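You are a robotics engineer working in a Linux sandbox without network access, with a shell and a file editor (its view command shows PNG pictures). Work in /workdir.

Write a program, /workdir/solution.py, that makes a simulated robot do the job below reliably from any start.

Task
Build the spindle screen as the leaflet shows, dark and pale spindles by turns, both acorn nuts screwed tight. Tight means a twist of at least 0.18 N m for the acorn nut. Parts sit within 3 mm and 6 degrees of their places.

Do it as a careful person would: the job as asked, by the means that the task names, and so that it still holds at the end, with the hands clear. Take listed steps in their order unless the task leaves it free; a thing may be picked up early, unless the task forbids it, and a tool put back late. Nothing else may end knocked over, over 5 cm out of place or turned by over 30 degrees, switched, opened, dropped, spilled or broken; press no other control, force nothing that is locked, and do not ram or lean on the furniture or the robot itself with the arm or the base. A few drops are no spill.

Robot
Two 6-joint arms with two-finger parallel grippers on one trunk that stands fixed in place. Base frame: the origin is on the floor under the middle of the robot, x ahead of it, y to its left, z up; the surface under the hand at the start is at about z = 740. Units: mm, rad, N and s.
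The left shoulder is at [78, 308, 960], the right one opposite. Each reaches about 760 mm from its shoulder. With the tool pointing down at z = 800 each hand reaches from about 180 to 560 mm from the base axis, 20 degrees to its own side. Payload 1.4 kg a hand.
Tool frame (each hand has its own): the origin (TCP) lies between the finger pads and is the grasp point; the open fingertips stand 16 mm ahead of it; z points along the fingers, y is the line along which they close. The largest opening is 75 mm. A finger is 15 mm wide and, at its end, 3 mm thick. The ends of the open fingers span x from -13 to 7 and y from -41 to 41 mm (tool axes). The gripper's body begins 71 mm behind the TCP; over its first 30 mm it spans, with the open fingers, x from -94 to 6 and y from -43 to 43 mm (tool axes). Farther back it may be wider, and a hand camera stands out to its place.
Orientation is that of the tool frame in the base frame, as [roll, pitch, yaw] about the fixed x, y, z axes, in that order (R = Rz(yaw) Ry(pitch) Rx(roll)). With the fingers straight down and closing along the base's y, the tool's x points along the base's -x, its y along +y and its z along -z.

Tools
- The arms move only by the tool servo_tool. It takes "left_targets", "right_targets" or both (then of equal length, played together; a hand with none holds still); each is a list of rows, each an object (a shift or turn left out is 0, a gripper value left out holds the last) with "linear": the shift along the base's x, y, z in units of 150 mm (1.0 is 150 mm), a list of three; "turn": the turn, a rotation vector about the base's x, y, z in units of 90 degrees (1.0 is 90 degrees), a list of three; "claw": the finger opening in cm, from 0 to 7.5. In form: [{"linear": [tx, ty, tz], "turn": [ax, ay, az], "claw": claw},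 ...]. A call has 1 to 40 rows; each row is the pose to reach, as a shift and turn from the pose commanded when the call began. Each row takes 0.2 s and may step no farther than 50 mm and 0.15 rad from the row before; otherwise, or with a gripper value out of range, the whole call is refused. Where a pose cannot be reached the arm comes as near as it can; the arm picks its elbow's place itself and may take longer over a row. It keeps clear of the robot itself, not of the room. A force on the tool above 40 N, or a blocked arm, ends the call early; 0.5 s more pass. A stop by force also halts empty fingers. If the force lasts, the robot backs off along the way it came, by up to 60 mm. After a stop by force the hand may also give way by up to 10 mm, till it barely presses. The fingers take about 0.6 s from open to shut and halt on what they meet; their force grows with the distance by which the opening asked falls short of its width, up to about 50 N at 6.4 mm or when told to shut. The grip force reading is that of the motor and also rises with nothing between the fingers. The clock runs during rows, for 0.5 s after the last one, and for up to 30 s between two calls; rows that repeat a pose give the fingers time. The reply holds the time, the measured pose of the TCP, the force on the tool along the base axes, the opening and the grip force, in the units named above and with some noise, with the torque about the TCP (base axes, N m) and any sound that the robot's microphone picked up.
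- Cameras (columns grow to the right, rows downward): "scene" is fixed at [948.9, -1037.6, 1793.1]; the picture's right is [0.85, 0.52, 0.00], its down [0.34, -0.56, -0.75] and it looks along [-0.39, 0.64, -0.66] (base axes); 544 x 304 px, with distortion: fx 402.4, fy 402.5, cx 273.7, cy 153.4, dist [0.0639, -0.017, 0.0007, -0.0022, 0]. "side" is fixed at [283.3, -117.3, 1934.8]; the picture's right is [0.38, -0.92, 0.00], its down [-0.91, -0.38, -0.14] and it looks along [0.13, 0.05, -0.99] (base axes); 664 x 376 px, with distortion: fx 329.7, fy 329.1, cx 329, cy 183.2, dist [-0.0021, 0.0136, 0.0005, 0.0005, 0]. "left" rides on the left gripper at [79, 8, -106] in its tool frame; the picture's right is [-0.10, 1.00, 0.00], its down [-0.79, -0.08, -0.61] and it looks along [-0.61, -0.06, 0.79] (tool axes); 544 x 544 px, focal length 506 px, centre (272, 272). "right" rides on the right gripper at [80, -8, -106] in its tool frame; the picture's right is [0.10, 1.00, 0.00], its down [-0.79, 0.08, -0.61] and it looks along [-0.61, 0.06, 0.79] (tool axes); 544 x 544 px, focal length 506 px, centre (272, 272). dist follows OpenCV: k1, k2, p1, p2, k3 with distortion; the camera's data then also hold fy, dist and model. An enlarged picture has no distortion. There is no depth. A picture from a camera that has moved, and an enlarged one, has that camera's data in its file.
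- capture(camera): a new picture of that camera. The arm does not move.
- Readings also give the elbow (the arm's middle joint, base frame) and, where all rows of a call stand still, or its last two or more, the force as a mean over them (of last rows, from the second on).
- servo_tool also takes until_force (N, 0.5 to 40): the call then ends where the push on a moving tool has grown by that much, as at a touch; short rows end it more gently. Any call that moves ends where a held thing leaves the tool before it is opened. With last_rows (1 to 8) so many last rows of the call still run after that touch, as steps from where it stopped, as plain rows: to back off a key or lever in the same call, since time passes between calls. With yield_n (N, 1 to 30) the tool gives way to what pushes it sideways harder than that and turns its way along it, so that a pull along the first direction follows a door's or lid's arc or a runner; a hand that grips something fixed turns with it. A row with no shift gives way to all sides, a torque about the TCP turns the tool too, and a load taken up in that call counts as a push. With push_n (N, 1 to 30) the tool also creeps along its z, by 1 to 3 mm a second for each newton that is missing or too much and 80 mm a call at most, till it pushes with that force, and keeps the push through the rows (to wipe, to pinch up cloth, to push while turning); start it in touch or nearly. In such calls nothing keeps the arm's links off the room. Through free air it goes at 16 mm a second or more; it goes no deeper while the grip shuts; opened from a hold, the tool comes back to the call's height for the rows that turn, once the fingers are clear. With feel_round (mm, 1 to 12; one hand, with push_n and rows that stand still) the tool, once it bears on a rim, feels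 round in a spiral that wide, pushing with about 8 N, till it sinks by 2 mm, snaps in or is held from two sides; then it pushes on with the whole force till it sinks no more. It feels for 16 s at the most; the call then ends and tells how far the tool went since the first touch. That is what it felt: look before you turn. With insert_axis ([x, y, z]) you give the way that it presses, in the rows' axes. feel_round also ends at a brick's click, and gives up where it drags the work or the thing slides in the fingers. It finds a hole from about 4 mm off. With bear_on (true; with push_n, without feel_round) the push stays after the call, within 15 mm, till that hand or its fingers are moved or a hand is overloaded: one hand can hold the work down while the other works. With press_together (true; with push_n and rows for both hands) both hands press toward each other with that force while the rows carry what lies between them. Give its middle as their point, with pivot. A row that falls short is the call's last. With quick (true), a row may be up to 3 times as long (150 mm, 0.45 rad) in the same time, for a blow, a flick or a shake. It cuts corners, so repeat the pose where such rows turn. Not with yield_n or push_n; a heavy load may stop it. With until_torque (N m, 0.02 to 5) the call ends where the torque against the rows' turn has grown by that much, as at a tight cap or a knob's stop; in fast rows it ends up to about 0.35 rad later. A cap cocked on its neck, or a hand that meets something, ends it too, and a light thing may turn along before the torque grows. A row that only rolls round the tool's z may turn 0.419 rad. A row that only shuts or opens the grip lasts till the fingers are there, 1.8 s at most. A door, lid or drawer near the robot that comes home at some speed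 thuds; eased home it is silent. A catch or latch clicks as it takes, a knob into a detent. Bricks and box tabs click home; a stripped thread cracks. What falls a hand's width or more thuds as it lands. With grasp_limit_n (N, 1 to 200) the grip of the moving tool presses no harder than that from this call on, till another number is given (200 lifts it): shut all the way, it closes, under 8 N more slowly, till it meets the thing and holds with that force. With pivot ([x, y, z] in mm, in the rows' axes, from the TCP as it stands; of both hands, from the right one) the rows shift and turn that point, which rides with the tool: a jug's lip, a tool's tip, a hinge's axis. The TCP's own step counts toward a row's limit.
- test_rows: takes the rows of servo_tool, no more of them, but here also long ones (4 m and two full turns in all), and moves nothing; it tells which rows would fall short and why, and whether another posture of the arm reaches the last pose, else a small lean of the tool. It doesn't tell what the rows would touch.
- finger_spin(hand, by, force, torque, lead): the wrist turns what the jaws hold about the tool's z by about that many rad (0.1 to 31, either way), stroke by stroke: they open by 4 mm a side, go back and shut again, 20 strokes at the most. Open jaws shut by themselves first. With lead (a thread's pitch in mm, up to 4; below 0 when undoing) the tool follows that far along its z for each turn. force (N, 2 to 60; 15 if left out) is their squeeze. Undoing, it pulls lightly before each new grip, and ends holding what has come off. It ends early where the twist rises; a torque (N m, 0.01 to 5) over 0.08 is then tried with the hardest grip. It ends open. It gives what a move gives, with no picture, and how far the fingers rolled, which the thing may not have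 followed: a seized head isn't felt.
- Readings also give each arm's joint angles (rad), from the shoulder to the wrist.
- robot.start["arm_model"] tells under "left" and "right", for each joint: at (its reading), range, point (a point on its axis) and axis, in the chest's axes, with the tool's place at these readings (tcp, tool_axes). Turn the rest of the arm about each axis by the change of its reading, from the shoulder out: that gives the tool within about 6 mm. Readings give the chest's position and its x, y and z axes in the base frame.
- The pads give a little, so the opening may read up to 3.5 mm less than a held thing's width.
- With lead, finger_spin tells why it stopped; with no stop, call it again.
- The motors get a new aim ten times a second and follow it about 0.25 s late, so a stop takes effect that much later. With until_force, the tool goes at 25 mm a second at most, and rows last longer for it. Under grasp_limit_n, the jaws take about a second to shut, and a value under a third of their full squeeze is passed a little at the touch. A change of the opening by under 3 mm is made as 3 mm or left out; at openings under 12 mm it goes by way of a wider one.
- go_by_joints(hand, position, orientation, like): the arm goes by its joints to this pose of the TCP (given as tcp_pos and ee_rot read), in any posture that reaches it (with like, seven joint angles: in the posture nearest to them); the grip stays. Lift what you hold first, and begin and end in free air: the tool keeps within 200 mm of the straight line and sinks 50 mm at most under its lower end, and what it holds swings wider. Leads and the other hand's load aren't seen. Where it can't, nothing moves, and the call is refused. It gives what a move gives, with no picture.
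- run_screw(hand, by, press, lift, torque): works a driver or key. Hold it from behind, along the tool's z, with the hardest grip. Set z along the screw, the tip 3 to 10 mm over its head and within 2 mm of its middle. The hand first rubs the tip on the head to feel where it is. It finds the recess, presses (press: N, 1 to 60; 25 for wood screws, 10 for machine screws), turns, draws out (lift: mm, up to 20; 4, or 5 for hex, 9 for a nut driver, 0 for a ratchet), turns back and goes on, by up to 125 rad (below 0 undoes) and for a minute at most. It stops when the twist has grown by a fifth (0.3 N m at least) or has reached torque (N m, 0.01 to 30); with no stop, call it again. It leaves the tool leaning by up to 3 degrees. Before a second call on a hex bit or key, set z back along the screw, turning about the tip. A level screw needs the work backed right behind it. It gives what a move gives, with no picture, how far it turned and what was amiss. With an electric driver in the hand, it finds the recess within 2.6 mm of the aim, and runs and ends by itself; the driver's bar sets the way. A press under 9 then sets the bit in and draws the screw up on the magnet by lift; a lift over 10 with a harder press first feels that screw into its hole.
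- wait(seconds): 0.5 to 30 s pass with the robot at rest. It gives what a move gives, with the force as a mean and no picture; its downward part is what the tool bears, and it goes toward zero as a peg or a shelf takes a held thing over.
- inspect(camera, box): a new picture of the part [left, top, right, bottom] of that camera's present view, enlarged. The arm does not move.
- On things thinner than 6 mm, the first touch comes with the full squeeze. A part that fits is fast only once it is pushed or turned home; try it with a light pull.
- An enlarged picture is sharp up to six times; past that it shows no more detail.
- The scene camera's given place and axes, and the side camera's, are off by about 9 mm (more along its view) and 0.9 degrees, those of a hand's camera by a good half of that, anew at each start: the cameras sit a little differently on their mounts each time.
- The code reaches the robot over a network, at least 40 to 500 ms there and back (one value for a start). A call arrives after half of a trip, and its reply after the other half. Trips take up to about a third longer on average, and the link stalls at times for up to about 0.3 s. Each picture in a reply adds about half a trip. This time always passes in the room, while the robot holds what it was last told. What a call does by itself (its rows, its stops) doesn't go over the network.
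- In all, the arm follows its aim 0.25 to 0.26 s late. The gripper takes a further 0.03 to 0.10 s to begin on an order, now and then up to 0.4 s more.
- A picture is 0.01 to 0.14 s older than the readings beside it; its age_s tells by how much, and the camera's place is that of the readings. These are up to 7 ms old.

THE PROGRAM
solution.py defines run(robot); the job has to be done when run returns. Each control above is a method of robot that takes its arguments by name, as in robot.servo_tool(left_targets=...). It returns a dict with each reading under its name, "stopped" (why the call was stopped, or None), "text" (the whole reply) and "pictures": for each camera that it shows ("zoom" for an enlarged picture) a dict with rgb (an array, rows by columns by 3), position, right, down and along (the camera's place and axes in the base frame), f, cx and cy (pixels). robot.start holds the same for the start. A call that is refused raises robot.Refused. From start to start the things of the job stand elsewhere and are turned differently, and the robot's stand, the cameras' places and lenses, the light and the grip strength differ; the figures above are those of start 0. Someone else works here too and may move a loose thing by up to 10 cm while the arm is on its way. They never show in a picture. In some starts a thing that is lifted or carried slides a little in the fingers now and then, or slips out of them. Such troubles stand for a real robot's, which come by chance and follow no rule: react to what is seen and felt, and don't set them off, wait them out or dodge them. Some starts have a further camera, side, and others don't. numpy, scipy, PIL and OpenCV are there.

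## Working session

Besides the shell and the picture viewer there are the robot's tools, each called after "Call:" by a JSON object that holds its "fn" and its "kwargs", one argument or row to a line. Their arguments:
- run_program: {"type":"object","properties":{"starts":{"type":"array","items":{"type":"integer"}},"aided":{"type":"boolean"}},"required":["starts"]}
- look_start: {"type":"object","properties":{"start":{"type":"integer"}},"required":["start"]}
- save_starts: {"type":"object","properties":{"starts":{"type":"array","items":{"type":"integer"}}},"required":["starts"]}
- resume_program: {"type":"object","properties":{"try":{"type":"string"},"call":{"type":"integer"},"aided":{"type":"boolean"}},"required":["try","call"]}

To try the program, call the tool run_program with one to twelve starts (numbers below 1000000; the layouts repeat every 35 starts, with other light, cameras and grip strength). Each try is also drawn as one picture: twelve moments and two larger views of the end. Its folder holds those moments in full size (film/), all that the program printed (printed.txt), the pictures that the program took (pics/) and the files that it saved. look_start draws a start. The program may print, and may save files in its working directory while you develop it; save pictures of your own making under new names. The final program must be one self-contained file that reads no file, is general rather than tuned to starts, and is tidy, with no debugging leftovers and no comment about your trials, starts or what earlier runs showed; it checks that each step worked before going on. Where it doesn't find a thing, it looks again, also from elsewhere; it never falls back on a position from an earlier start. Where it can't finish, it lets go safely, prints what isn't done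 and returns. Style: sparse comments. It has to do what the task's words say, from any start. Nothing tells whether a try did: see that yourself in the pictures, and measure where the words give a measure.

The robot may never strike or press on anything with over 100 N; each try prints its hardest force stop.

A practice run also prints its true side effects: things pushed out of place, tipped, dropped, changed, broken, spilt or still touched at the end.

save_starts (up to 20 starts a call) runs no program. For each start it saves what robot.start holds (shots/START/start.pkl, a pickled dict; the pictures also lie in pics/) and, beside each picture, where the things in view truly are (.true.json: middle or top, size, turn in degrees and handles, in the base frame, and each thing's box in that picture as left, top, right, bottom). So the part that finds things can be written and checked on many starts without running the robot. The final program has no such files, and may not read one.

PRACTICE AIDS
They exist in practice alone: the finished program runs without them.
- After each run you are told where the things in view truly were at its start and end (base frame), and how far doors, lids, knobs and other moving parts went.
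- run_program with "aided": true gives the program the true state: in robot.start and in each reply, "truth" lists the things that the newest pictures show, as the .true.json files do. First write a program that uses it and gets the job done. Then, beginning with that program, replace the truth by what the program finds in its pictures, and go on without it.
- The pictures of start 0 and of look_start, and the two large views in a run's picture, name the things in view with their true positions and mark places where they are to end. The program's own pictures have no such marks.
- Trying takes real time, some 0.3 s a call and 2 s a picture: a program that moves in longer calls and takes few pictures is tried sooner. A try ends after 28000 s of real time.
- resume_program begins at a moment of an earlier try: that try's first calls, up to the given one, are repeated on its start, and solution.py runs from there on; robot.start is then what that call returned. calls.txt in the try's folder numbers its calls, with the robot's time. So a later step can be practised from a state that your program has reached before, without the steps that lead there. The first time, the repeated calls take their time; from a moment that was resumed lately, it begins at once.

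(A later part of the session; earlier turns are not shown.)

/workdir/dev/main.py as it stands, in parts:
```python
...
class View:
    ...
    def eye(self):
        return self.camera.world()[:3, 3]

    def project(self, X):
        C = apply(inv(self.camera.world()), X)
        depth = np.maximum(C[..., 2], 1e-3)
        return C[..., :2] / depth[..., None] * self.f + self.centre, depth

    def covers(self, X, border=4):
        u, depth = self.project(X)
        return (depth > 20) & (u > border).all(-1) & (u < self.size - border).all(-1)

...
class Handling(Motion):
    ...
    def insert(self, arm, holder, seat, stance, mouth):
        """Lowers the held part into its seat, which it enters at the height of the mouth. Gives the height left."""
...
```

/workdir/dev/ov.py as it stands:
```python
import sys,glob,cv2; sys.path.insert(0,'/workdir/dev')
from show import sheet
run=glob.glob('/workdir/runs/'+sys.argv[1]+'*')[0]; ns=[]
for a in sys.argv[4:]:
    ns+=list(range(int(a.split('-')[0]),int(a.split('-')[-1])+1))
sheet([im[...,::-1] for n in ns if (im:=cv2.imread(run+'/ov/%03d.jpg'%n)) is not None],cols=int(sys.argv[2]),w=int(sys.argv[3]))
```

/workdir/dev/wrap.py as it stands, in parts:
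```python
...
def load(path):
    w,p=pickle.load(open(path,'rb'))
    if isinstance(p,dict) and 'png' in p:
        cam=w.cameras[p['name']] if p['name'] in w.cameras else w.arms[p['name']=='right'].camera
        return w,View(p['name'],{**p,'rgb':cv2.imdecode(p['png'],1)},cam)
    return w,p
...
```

View /tmp/m.png

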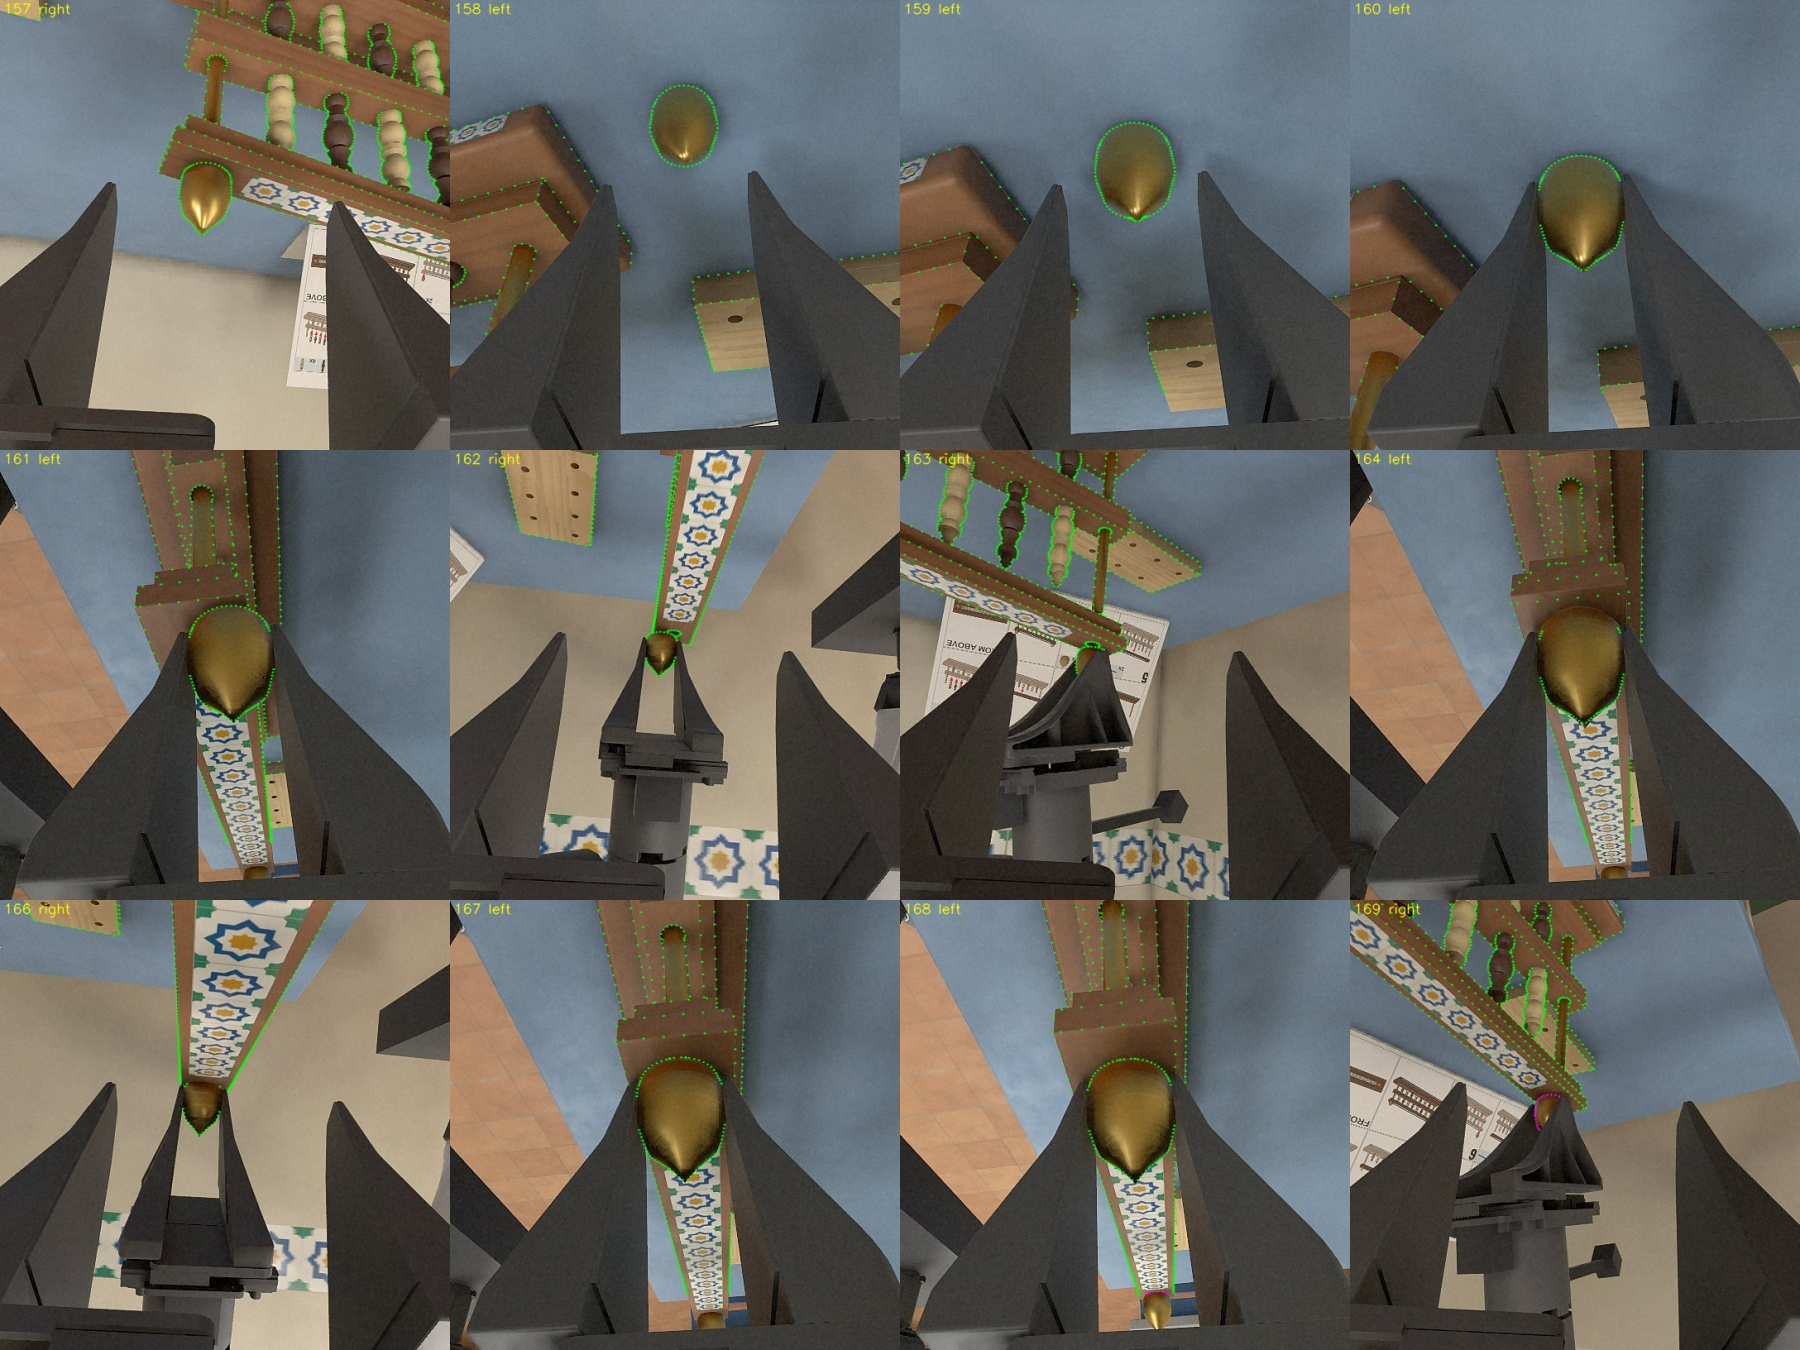

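```bash
cd /workdir; awk '/===== 17/,/===== 18/' runs/020_start11/log.txt | cut -c1-170 | head -150
```

```text
[563 907s] ===== 17 the inlaid rail
[563 907s] plan inlaid rail -99 None
[563 907s] DRAW right 8 9.05
[569 929s]   pic 122 right study 0.1s jump 0.1 0.1 n 1 bad []
[569 929s] seen True 0.86 [0.2 0.  0. ] [ 0.  -0.  -0.1]
[571 930s]   pic 123 right study 0.1s jump 0.7 0.1 n 1 bad []
[571 930s] seen True 0.85 [-0. -0. -0.] [ 0. -0. -0.]
[574 934s] settled 1.03 [-0.3 -0.7  0.7] [-0.1 -0.2 -0.5]
[575 935s]    press [0.6 1.5 1.1]
[576 936s]    press [ 0.8 -1.6  5.9]
[577 939s]    drawn [-3.9 -2.3  0.9]
[581 946s]   pic 124 right study 1.3s jump 0.0 0.1 n 3 bad ['inlaid rail']
[587 965s]   pic 125 left study 1.1s jump 0.0 0.0 n 1 bad ['inlaid rail']
[592 983s]   pic 126 right study 0.4s jump 0.3 0.2 n 2 bad []
[592 983s]    now [189.4 -17.4 740. ] 92.82
[592 983s] plan inlaid rail -99 None
[592 983s] DRAW right 8 9.04
[595 987s]   pic 127 right study 0.1s jump 0.6 0.2 n 1 bad []
[595 987s] seen True 1.09 [-0.3  0.3 -0. ] [-0.   0.  -0.1]
[597 989s]   pic 128 right study 0.3s jump 0.9 0.1 n 1 bad []
[597 989s] seen True 1.09 [-0.6  0.5 -0. ] [-0.   0.  -0.1]
[601 994s] settled 1.13 [ 0.3 -0.3  1. ] [-0.1 -0.1  0.1]
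[602 994s]    press [-0.8 -2.2  2.3]
[603 995s]    press [-0.2 -1.3  6.3]
[604 998s]    drawn [-4.4 -3.7  1.1]
[608 1005s]   pic 129 right study 1.3s jump 0.1 0.1 n 3 bad ['inlaid rail']
[613 1023s]   pic 130 left study 1.1s jump 0.0 0.0 n 1 bad ['inlaid rail']
[618 1041s]   pic 131 right study 0.1s jump 0.3 0.1 n 2 bad []
[618 1041s]    now [188.9 -17.  740. ] 92.70
[618 1041s] plan inlaid rail -99 None
[618 1041s] DRAW right 8 9.05
[621 1045s]   pic 132 right study 0.4s jump 0.1 0.1 n 1 bad []
[621 1045s] seen True 4.12 [ 5.1  0.3 -0. ] [ 0.  -0.  -0.3]
[623 1047s]   pic 133 right study 0.4s jump 0.4 0.1 n 1 bad []
[623 1047s] seen True 4.12 [ 4.4  0.3 -0. ] [ 0.  -0.  -0.2]
[624 1049s] settled 0.78 [-0.5  0.1 -0.6] [0.  0.2 0.4]
[625 1050s]    press [-1.8 -3.7  2.2]
[626 1051s]    press [ 0.2 -1.9  8. ]
[627 1054s]    drawn [-4.6 -2.6  1. ]
[631 1060s]   pic 134 right study 1.3s jump 0.1 0.1 n 3 bad ['inlaid rail']
[636 1078s]   pic 135 left study 1.2s jump 0.0 0.0 n 1 bad ['inlaid rail']
[641 1096s]   pic 136 right study 0.4s jump 0.3 0.1 n 2 bad []
[641 1096s]    now [193.3 -15.9 740. ] 92.65
[641 1096s] plan inlaid rail -2.61 ('right', [0.64, 0.26, -0.72, 0.0, 0.0, 25.0])
[644 1102s]   pic 137 right study 0.5s jump 0.4 0.2 n 3 bad []
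[644 1102s] seen True 2.27 [5.3 1.1 0. ] [-0.   0.  -0.1]
[646 1104s]   pic 138 right study 0.4s jump 0.7 0.2 n 3 bad []
[646 1104s] seen True 2.03 [5.2 1.6 0. ] [-0.  -0.  -0.1]
[652 1111s] settled 2.71 [ 2.2  1.6 -0. ] [ 0.8 -1.4  0.7]
[653 1112s] !! servo_tool stopped in row 1 (right hand): the force on the tool passed its limit at 40 N (the readings are from after the stop); the commanded pose is now 
[653 1112s] opening 39.00 [-1.1 -0.2 -1.8]
[654 1113s] TROUBLE Trouble('the fingers missed the inlaid rail')
[660 1134s]   pic 139 right study 1.4s jump 0.1 0.1 n 3 bad ['inlaid rail']
[665 1152s]   pic 140 left study 0.5s jump 0.6 0.2 n 2 bad []
[665 1152s] plan inlaid rail -2.28 ('right', [0.64, 0.26, -0.72, -0.0, -0.0, 25.0])
[671 1172s]   pic 141 right study 0.1s jump 0.3 0.2 n 3 bad []
[671 1172s] seen True 0.93 [-0.1  0.1 -0. ] [-0. -0.  0.]
[673 1174s]   pic 142 right study 0.1s jump 0.3 0.1 n 3 bad []
[673 1174s] seen True 0.95 [-0.1  0.1 -0. ] [-0. -0.  0.]
[679 1180s] settled 3.05 [ 2.4  1.9 -0.2] [ 0.9 -1.   0.7]
[680 1181s] !! servo_tool stopped in row 1 (right hand): the force on the tool passed its limit at 40 N (the readings are from after the stop); the commanded pose is now 
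[680 1181s] opening 38.70 [-0.1 -0.3 -2. ]
[681 1182s] TROUBLE Trouble('the fingers missed the inlaid rail')
[687 1202s]   pic 143 right study 1.3s jump 0.1 0.2 n 3 bad ['inlaid rail']
[692 1220s]   pic 144 left study 0.1s jump 0.7 0.3 n 2 bad []
[692 1220s] plan inlaid rail -2.97 ('right', [0.64, 0.26, -0.72, 0.0, 0.0, 25.0])
[698 1239s]   pic 145 right study 0.1s jump 0.2 0.1 n 3 bad []
[698 1239s] seen True 0.81 [-0.   0.3  0. ] [ 0. -0.  0.]
[700 1241s]   pic 146 right study 0.1s jump 0.3 0.1 n 3 bad []
[700 1241s] seen True 0.83 [-0.1  0.3  0. ] [ 0.  -0.   0.1]
[706 1247s] settled 2.84 [1.8 2.1 0.6] [ 1.1 -0.9  0.9]
[707 1249s] opening 34.50 [ 0.2 -2.5  9.8]
[708 1249s]   pic 147 right study 0.4s jump 0.4 0.2 n 2 bad []
[711 1253s] lifted [ 0.1 -0.7 23.6] [ 0.3 -1.3  0.7] [-0.3 -0.1 -4.7] 34.50
[714 1260s]   pic 148 right study 0.4s jump 0.1 0.2 n 2 bad []
[717 1268s]   pic 149 left study 0.5s jump 0.5 0.2 n 10 bad []
[719 1274s]   pic 150 left study 0.4s jump 0.5 0.2 n 5 bad []
[719 1274s] in hand [0.7 0.5 0. ] [-1.1 -0.2  1.3] doubt 0.45
[720 1276s]    down 54.00 1.53 53.83 [6.7 3.  1.5]
[721 1277s]    down 48.00 1.17 49.01 [-3.8 -0.3 -2.9]
[722 1278s]    down 43.00 1.96 43.52 [3.2 1.9 0.2]
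[723 1278s]   pic 151 right study 0.1s jump 0.1 0.1 n 2 bad []
[723 1278s] in hand [0.  0.1 0.1] [-0.1  0.1 -0.1] doubt 0.59
[724 1279s]    down 38.00 0.74 39.28 [3.2 1.7 1.2]
[725 1280s]    push 0.57 36.38 [1.6 0.7 0.6]
[726 1281s]    push 0.46 31.63 [2.7 1.  0.2]
[727 1282s]    push 0.69 30.72 [4.4 1.7 6.5]
[727 1282s] MISSED
[728 1283s]    down 54.00 3.96 54.45 [-7.4 -3.  -3.2]
[729 1283s]   pic 152 right study 0.6s jump 0.0 0.0 n 2 bad ['dark rack']
[731 1288s]   pic 153 left study 0.8s jump 0.3 0.2 n 19 bad []
[731 1288s] in hand [-9.  -6.8 -0.9] [ 12.9   0.1 -11.1] doubt 1.34
[731 1288s] TROUBLE Trouble('the plinth has been moved')
[732 1294s] STOW inlaid rail [264.   0.] 96.00 39.54
[735 1302s]   pic 154 right study 0.7s jump 0.8 0.1 n 4 bad []
[736 1304s]    down 18 0.66 17.01 [-3.  -2.4  1.6]
[737 1305s]    down 9 1.86 7.77 [-3.8 -1.5  0.9]
[741 1308s] set down 0.54 -1.76 [-0.1 -1.2  7. ]
[744 1312s]   pic 155 right study 0.5s jump 1.2 0.1 n 4 bad []
[744 1312s] plan inlaid rail 6.25 ('left', [-0.5, 0.0, -0.87, 0.0, 0.0, 21.0])
[751 1336s]   pic 156 left study 0.4s jump 1.1 0.1 n 3 bad []
[751 1336s] seen True 0.94 [ 0.1 -0.4 -0. ] [ 0.  -0.   0.1]
[753 1338s]   pic 157 left study 0.1s jump 0.6 0.0 n 2 bad []
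[753 1338s] seen True 0.87 [ 0.1 -0.6 -0. ] [ 0.  -0.   0.1]
[756 1341s] settled 0.57 [-0.1  0.4  0.4] [ 0.3  0.2 -0.1]
[757 1343s] opening 33.60 [ 2.8 -2.6 -0.4]
[758 1343s]   pic 158 left study 0.4s jump 0.4 0.1 n 2 bad []
[761 1347s] lifted [-0.4  0.1 24. ] [-0.2 -0.2  0.1] [ 0.8 -0.4 -5. ] 33.60
[764 1354s]   pic 159 left study 0.1s jump 0.2 0.1 n 3 bad []
[768 1362s]   pic 160 right study 0.2s jump 0.4 0.1 n 17 bad []
[771 1369s]   pic 161 right study 0.1s jump 1.0 0.1 n 7 bad []
[771 1369s] in hand [ 1.2  0.2 -1. ] [-0.4  0.1  0.2] doubt 0.59
[772 1370s]    down 48.00 1.21 47.75 [ 1.5 -1.4  0.3]
[773 1372s]    down 43.00 0.68 43.07 [ 2.  -0.8  0.8]
[774 1372s]   pic 162 left study 0.1s jump 0.1 0.0 n 3 bad []
[774 1372s] in hand [-0.1  0.  -0. ] [-0. -0. -0.] doubt 0.57
[775 1373s]    down 38.00 2.37 36.58 [ 2.3 -1.7  0.5]
[776 1374s]    down 54.00 3.93 54.22 [-6.2  4.7 -4.1]
[777 1374s]   pic 163 left study 0.1s jump 0.1 0.1 n 2 bad []
[779 1378s]   pic 164 right study 0.2s jump 0.4 0.0 n 16 bad []
[779 1378s] in hand [ 0.2  0.  -0.2] [ 0. -0.  0.] doubt 0.49
[780 1379s]    down 48.00 1.64 43.38 [ 7.9 -3.8  1. ]
[781 1380s]    down 43.00 0.76 44.87 [-3.5  2.2 -4.1]
[782 1380s]   pic 165 left study 0.1s jump 0.2 0.1 n 3 bad []
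[782 1380s] in hand [-0.   0.   0.1] [-0.  0. -0.] doubt 0.59
[783 1381s]    down 38.00 2.15 37.66 [ 6.8 -5.6  0.2]
[784 1382s]    down 54.00 3.56 57.33 [-8.2  4.6 -4.7]
[785 1382s]   pic 166 left study 0.1s jump 0.1 0.1 n 2 bad []
[787 1386s]   pic 167 right study 0.2s jump 0.3 0.1 n 13 bad []
[787 1386s] in hand [-0.  0.  0.] [-0.1 -0.   0. ] doubt 0.75
[788 1387s]    down 54.00 2.14 53.50 [-7.4  4.4 -4.2]
[789 1388s]    down 48.00 2.99 45.06 [ 5.1 -4.5  0.8]
[790 1389s]    down 43.00 1.13 43.36 [-0.1 -0.8 -1.5]
[791 1389s]   pic 168 left study 0.1s jump 0.1 0.1 n 3 bad []
[791 1389s] in hand [-0. -0.  0.] [ 0. -0.  0.] doubt 0.60
[792 1390s]    down 38.00 1.43 36.69 [ 7.2 -4.6  0.6]
[793 1391s]    push 0.53 33.10 [ 6.8 -4.3  1.5]
[794 1392s]    push 0.36 29.81 [ 5.2 -4.5  0.3]
[795 1393s]    home 0.84 26.01 [ 6.6 -4.3  1.1]
[796 1394s]    home 0.60 21.41 [ 6.9 -4.3  0.4]
[797 1395s]    home 0.26 17.03 [ 7.8 -4.   0.3]
[798 1396s]    home 1.20 16.23 [ 2.2 -1.1  0.3]
[799 1397s]    home 1.09 10.43 [-0.6 -0.4 -1.5]
[800 1398s]    home 1.60 6.44 [ 5. -3.  0.]
[801 1399s]    home 0.66 2.14 [ 5.2 -3.1  0.3]
[802 1400s]    home 0.83 0.16 [ 5.6 -4.5  2.6]
[803 1401s]    home 1.21 -0.63 [ 4.6 -3.3  6. ]
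[804 1402s]    home 1.44 -1.68 [ 0.8  0.2 10.2]
[809 1410s]   pic 169 right study 0.5s jump 0.4 0.1 n 18 bad []
[813 1422s]   pic 170 right study 0.2s jump 0.1 0.2 n 15 bad []
```

```bash
cd /workdir; python dev/ov.py 020_start11 5 380 122-126 137-139 145-153
```

```text
(no output)
```

View /tmp/m.png

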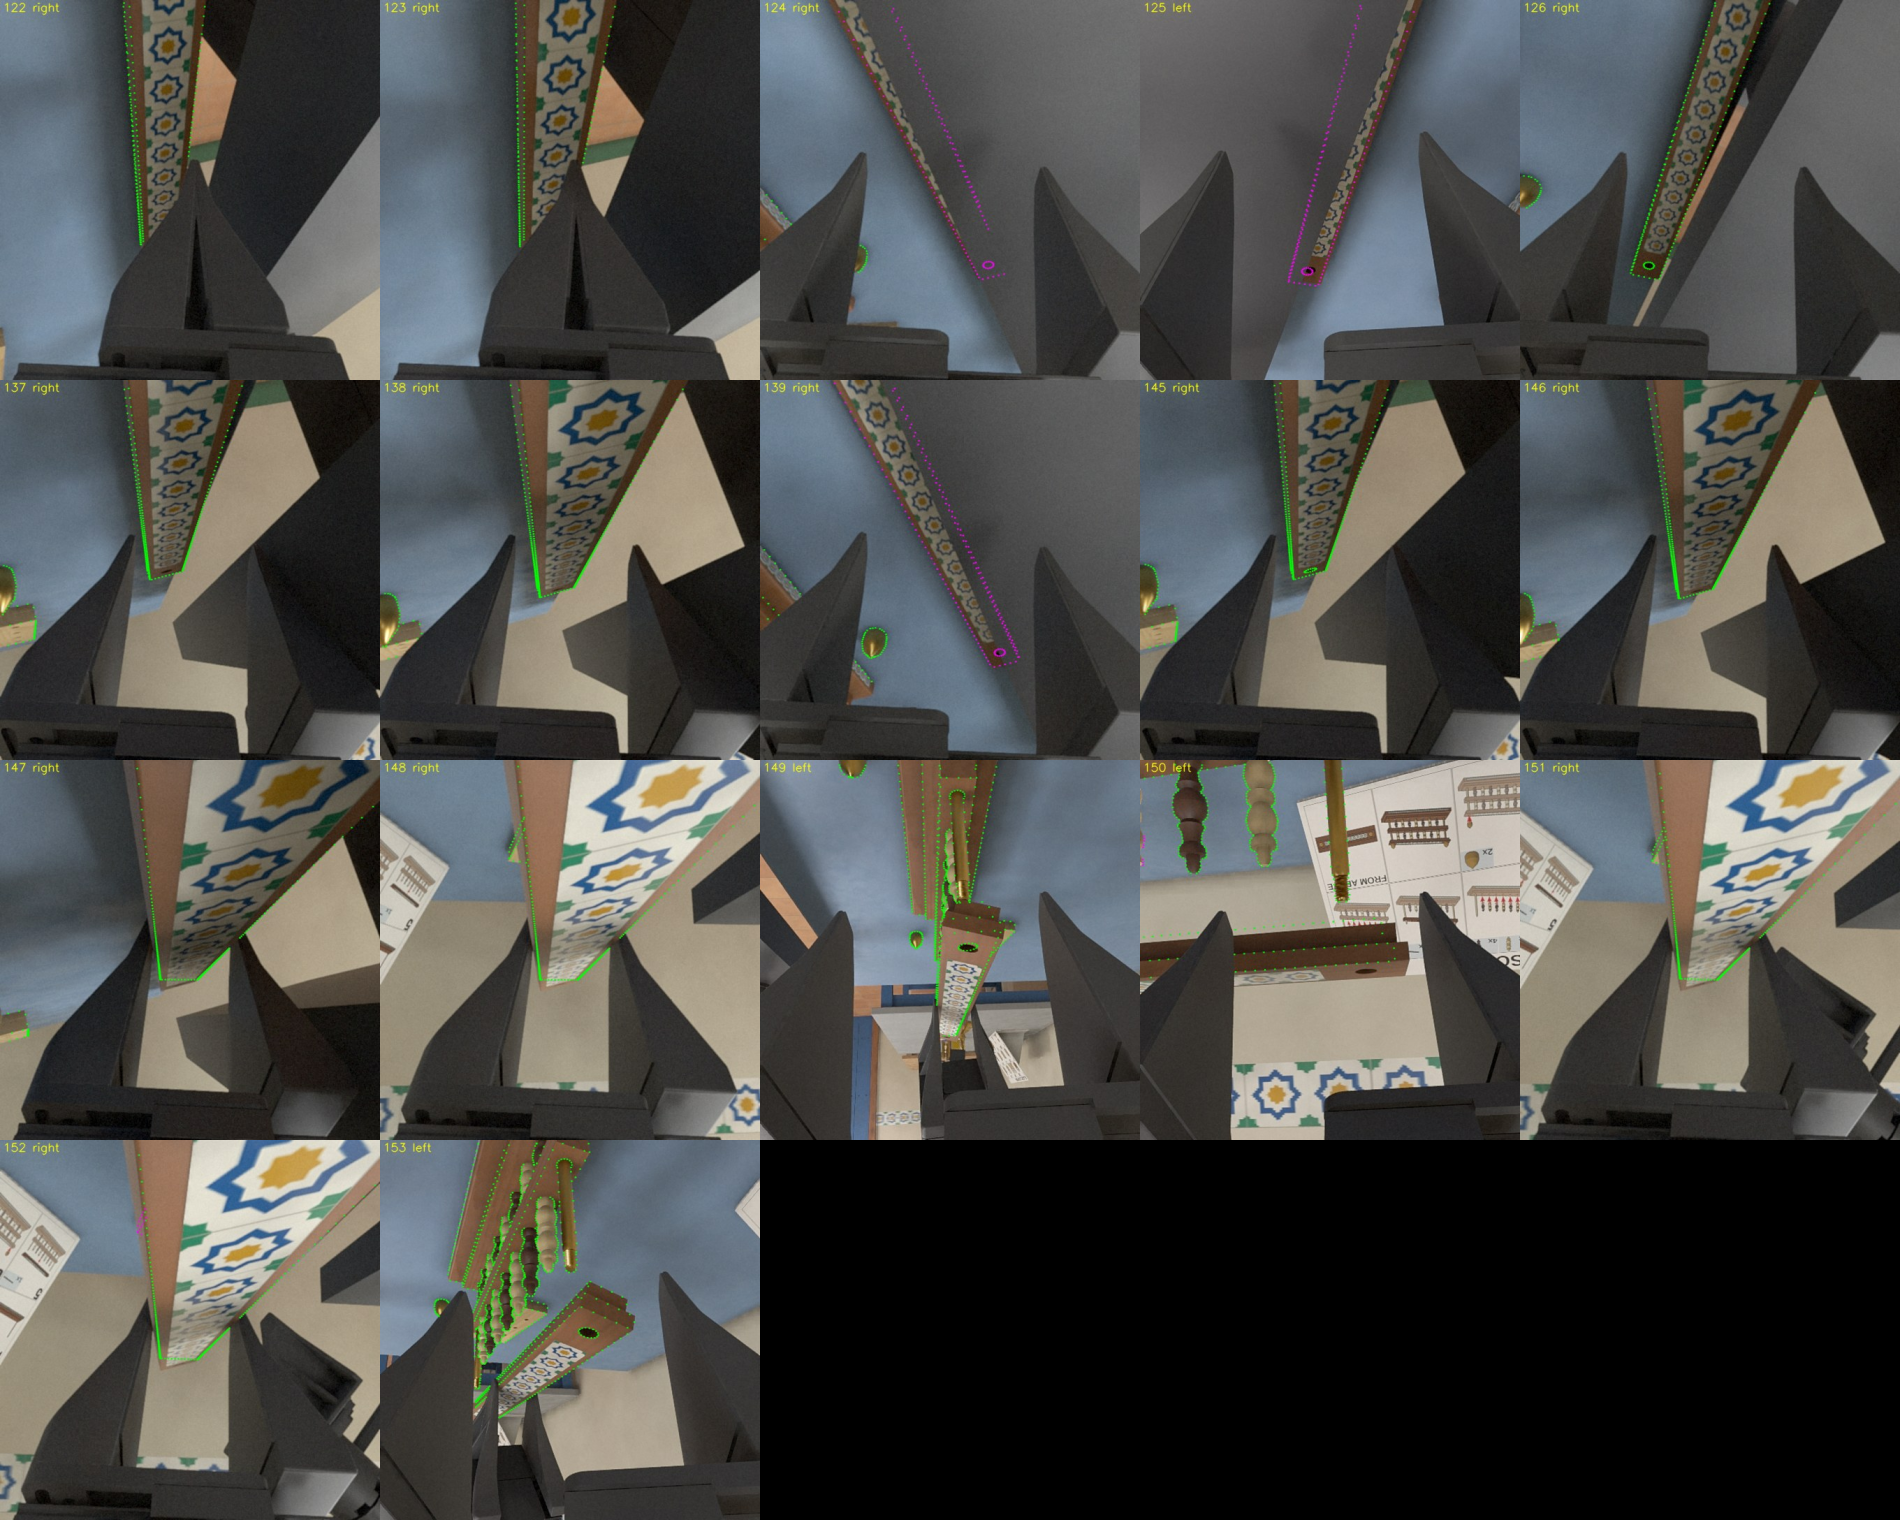

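```bash
cd /workdir; cat > /tmp/d2.py <<'E'
import sys; sys.path.insert(0,'/workdir/dev')
from wrap import *
ims=[]
for run,n in (('11',124),('11',125),('11',126),('11',139),('11',122),('11',137)):
    w,v=load('runs/020_start%s/ov/%03d.pkl'%(run,n)); im=(255*(v.rgb/255.)**0.6).astype(np.uint8).copy()
    print(n,v.eye())
    for x,col in((150,(255,0,0)),(160,(0,255,0)),(170,(0,255,255))):
        for z in (797,851):
            X=np.array([(x,y,z) for y in range(-430,431,4 if z==851 else 12)],float)
            for p in v.project(X[v.covers(X)])[0]: cv2.circle(im,(int(p[0]),int(p[1])),1,col,-1)
    ims.append(im)
cv2.imwrite('/tmp/m.png',np.vstack([np.hstack(ims[:3]),np.hstack(ims[3:])])[...,::-1])
E
python /tmp/d2.py; grep -A45 "SCREW" runs/020_start11/log.txt | tail -0; awk '/^\[9[01][0-9] /' runs/020_start11/log.txt | cut -c1-150; awk '/^\[9[2-3][0-9] /' runs/020_start11/log.txt | cut -c1-150; grep -E "proof" runs/020_start11/log.txt | awk '{printf "%s ",$4}'
```

```text
124 [ 123.75 -163.91 1029.56]
125 [ 132.18  115.83 1016.51]
126 [ 233.75 -171.64 1025.19]
139 [ 130.72 -158.54 1027.76]
122 [ 250.01 -142.57  900.89]
137 [ 232.94 -176.73  829.09]
[900 1637s]    stroke True 5.43 26.10 0.11 [ 3.  -0.2  0.3] [-0.2 -1.2 -0.3] [0.7 0.6 2.5]
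[901 1640s]    back [ 0.4  0.3 -0.3] [-0.  -0.3  0.1]
[903 1647s]    stroke True 5.88 25.20 0.07 [-6.8 -3.6 -0.2] [-1.2 -0.3 -0.9] [0.8 1.1 2.2]
[904 1651s]    back [-0.6 -0.9  0.1] [-0.4  0.1 -0. ]
[906 1658s]    stroke True 6.34 25.80 0.08 [3.5 0.1 0.2] [-1.7  0.5 -0.3] [1.1 1.1 2.5]
[907 1662s]    back [0.6 0.9 0.1] [ 0.2  0.  -0.3]
[908 1662s]   pic 184 right study 0.7s jump 1.0 0.2 n 7 bad ['pale spindle']
[908 1662s]    look True [-168.4   -0.2  193.9]
[911 1670s]    stroke True 6.79 25.80 0.12 [-5.8 -2.   1.2] [-0.8 -0.4 -0.4] [0.8 0.6 2.7]
[912 1674s]    back [-0.3 -0.7 -0.2] [ 0.  -0.1  0.1]
[914 1682s]    stroke True 7.24 25.20 0.14 [5.1 0.9 0.4] [-1.2 -0.  -0.3] [0.9 1.  2.9]
[915 1685s]    back [-0.2  0.8  0.6] [0.1 0.1 0.2]
[917 1694s]    stroke True 7.69 26.10 0.21 [-5.9 -2.   0. ] [-0.7 -1.6 -0.2] [0.8 0.6 2.7]
[918 1698s]    back [ 0.6 -0.5 -0.6] [-0.1 -0.  -0.2]
[919 1700s] !! servo_tool stopped in row 4 (right hand): the torque grew by the amount asked; the commanded pose is now the measured one ["right joint
[919 1700s]    stroke False 8.14 25.20 -0.16 [1.3 0.8 0.4] [-1.6 -0.1 -1. ] [  0.4   0.3 159.7]
[920 1702s]    proof 0.09 [2.6 0.6 0.6]
[921 1703s]    proof 0.35 [4.2 1.4 4.3]
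[922 1704s]    back [0.4 3.3 2.1] [ 0.8 -0.   2.9]
[925 1708s] !! servo_tool stopped in row 4 (right hand): the torque grew by the amount asked; the commanded pose is now the measured one ["right joint
[925 1708s]    stroke False 8.22 25.50 -0.18 [0.5 1.2 0.4] [-1.6  2.3 -1.5] [  0.9  -0.4 158.7]
[926 1710s]    proof 0.07 [3.3 0.7 1.9]
[927 1711s]    proof 0.30 [4.6 0.5 3. ]
[928 1712s]    back [ 0.   1.9 -2.1] [0.2 0.  0.3]
[930 1716s] !! servo_tool stopped in row 4 (right hand): the torque grew by the amount asked; the commanded pose is now the measured one ["right joint
[930 1716s]    stroke False 8.30 25.20 -0.17 [-0.6  0.9  0.3] [-1.2  0.1 -0.8] [  0.5  -0.1 159.4]
[931 1717s]    proof 0.08 [1.7 2.  1.4]
[932 1718s]    proof 0.33 [5.  1.7 3.5]
[933 1720s]    back [-0.3 -1.  -0.2] [0.  0.1 0.1]
[934 1722s] !! servo_tool stopped in row 4 (right hand): the torque grew by the amount asked; the commanded pose is now the measured one ["right joint
[934 1722s]    stroke False 8.38 25.50 -0.20 [-2.7  0.6  0. ] [-1.3 -0.1  0.4] [  0.5   0.1 158.6]
[935 1723s]    proof 0.07 [1.9 0.2 0.4]
[936 1724s]    proof 0.29 [ 0.8 -1.   0.4]
[937 1726s]    back [-0.3  1.3  2.1] [-0.1 -0.   0.5]
[939 1729s] !! servo_tool stopped in row 5 (right hand): the torque grew by the amount asked; the commanded pose is now the measured one ["right joint
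[939 1729s]    stroke False 8.46 25.50 -0.18 [-5.4 -0.2  0.4] [-1.1 -0.7  0.9] [  0.1   0.1 158.6]
0.09 0.35 0.07 0.30 0.08 0.33 0.07 0.29 0.10 0.14 0.08 0.37 0.10 0.32 0.14 0.32 0.09 0.37 0.10 0.37 0.09 0.37 0.13 0.38 0.10 0.35 0.08 0.35 0.08 0.36 0.02 0.34 0.08 0.34 0.06 0.35 0.07 0.35 0.12 0.37 0.10 0.38 0.09 0.32 0.09 0.35 0.10 0.37 0.10 0.39 
```

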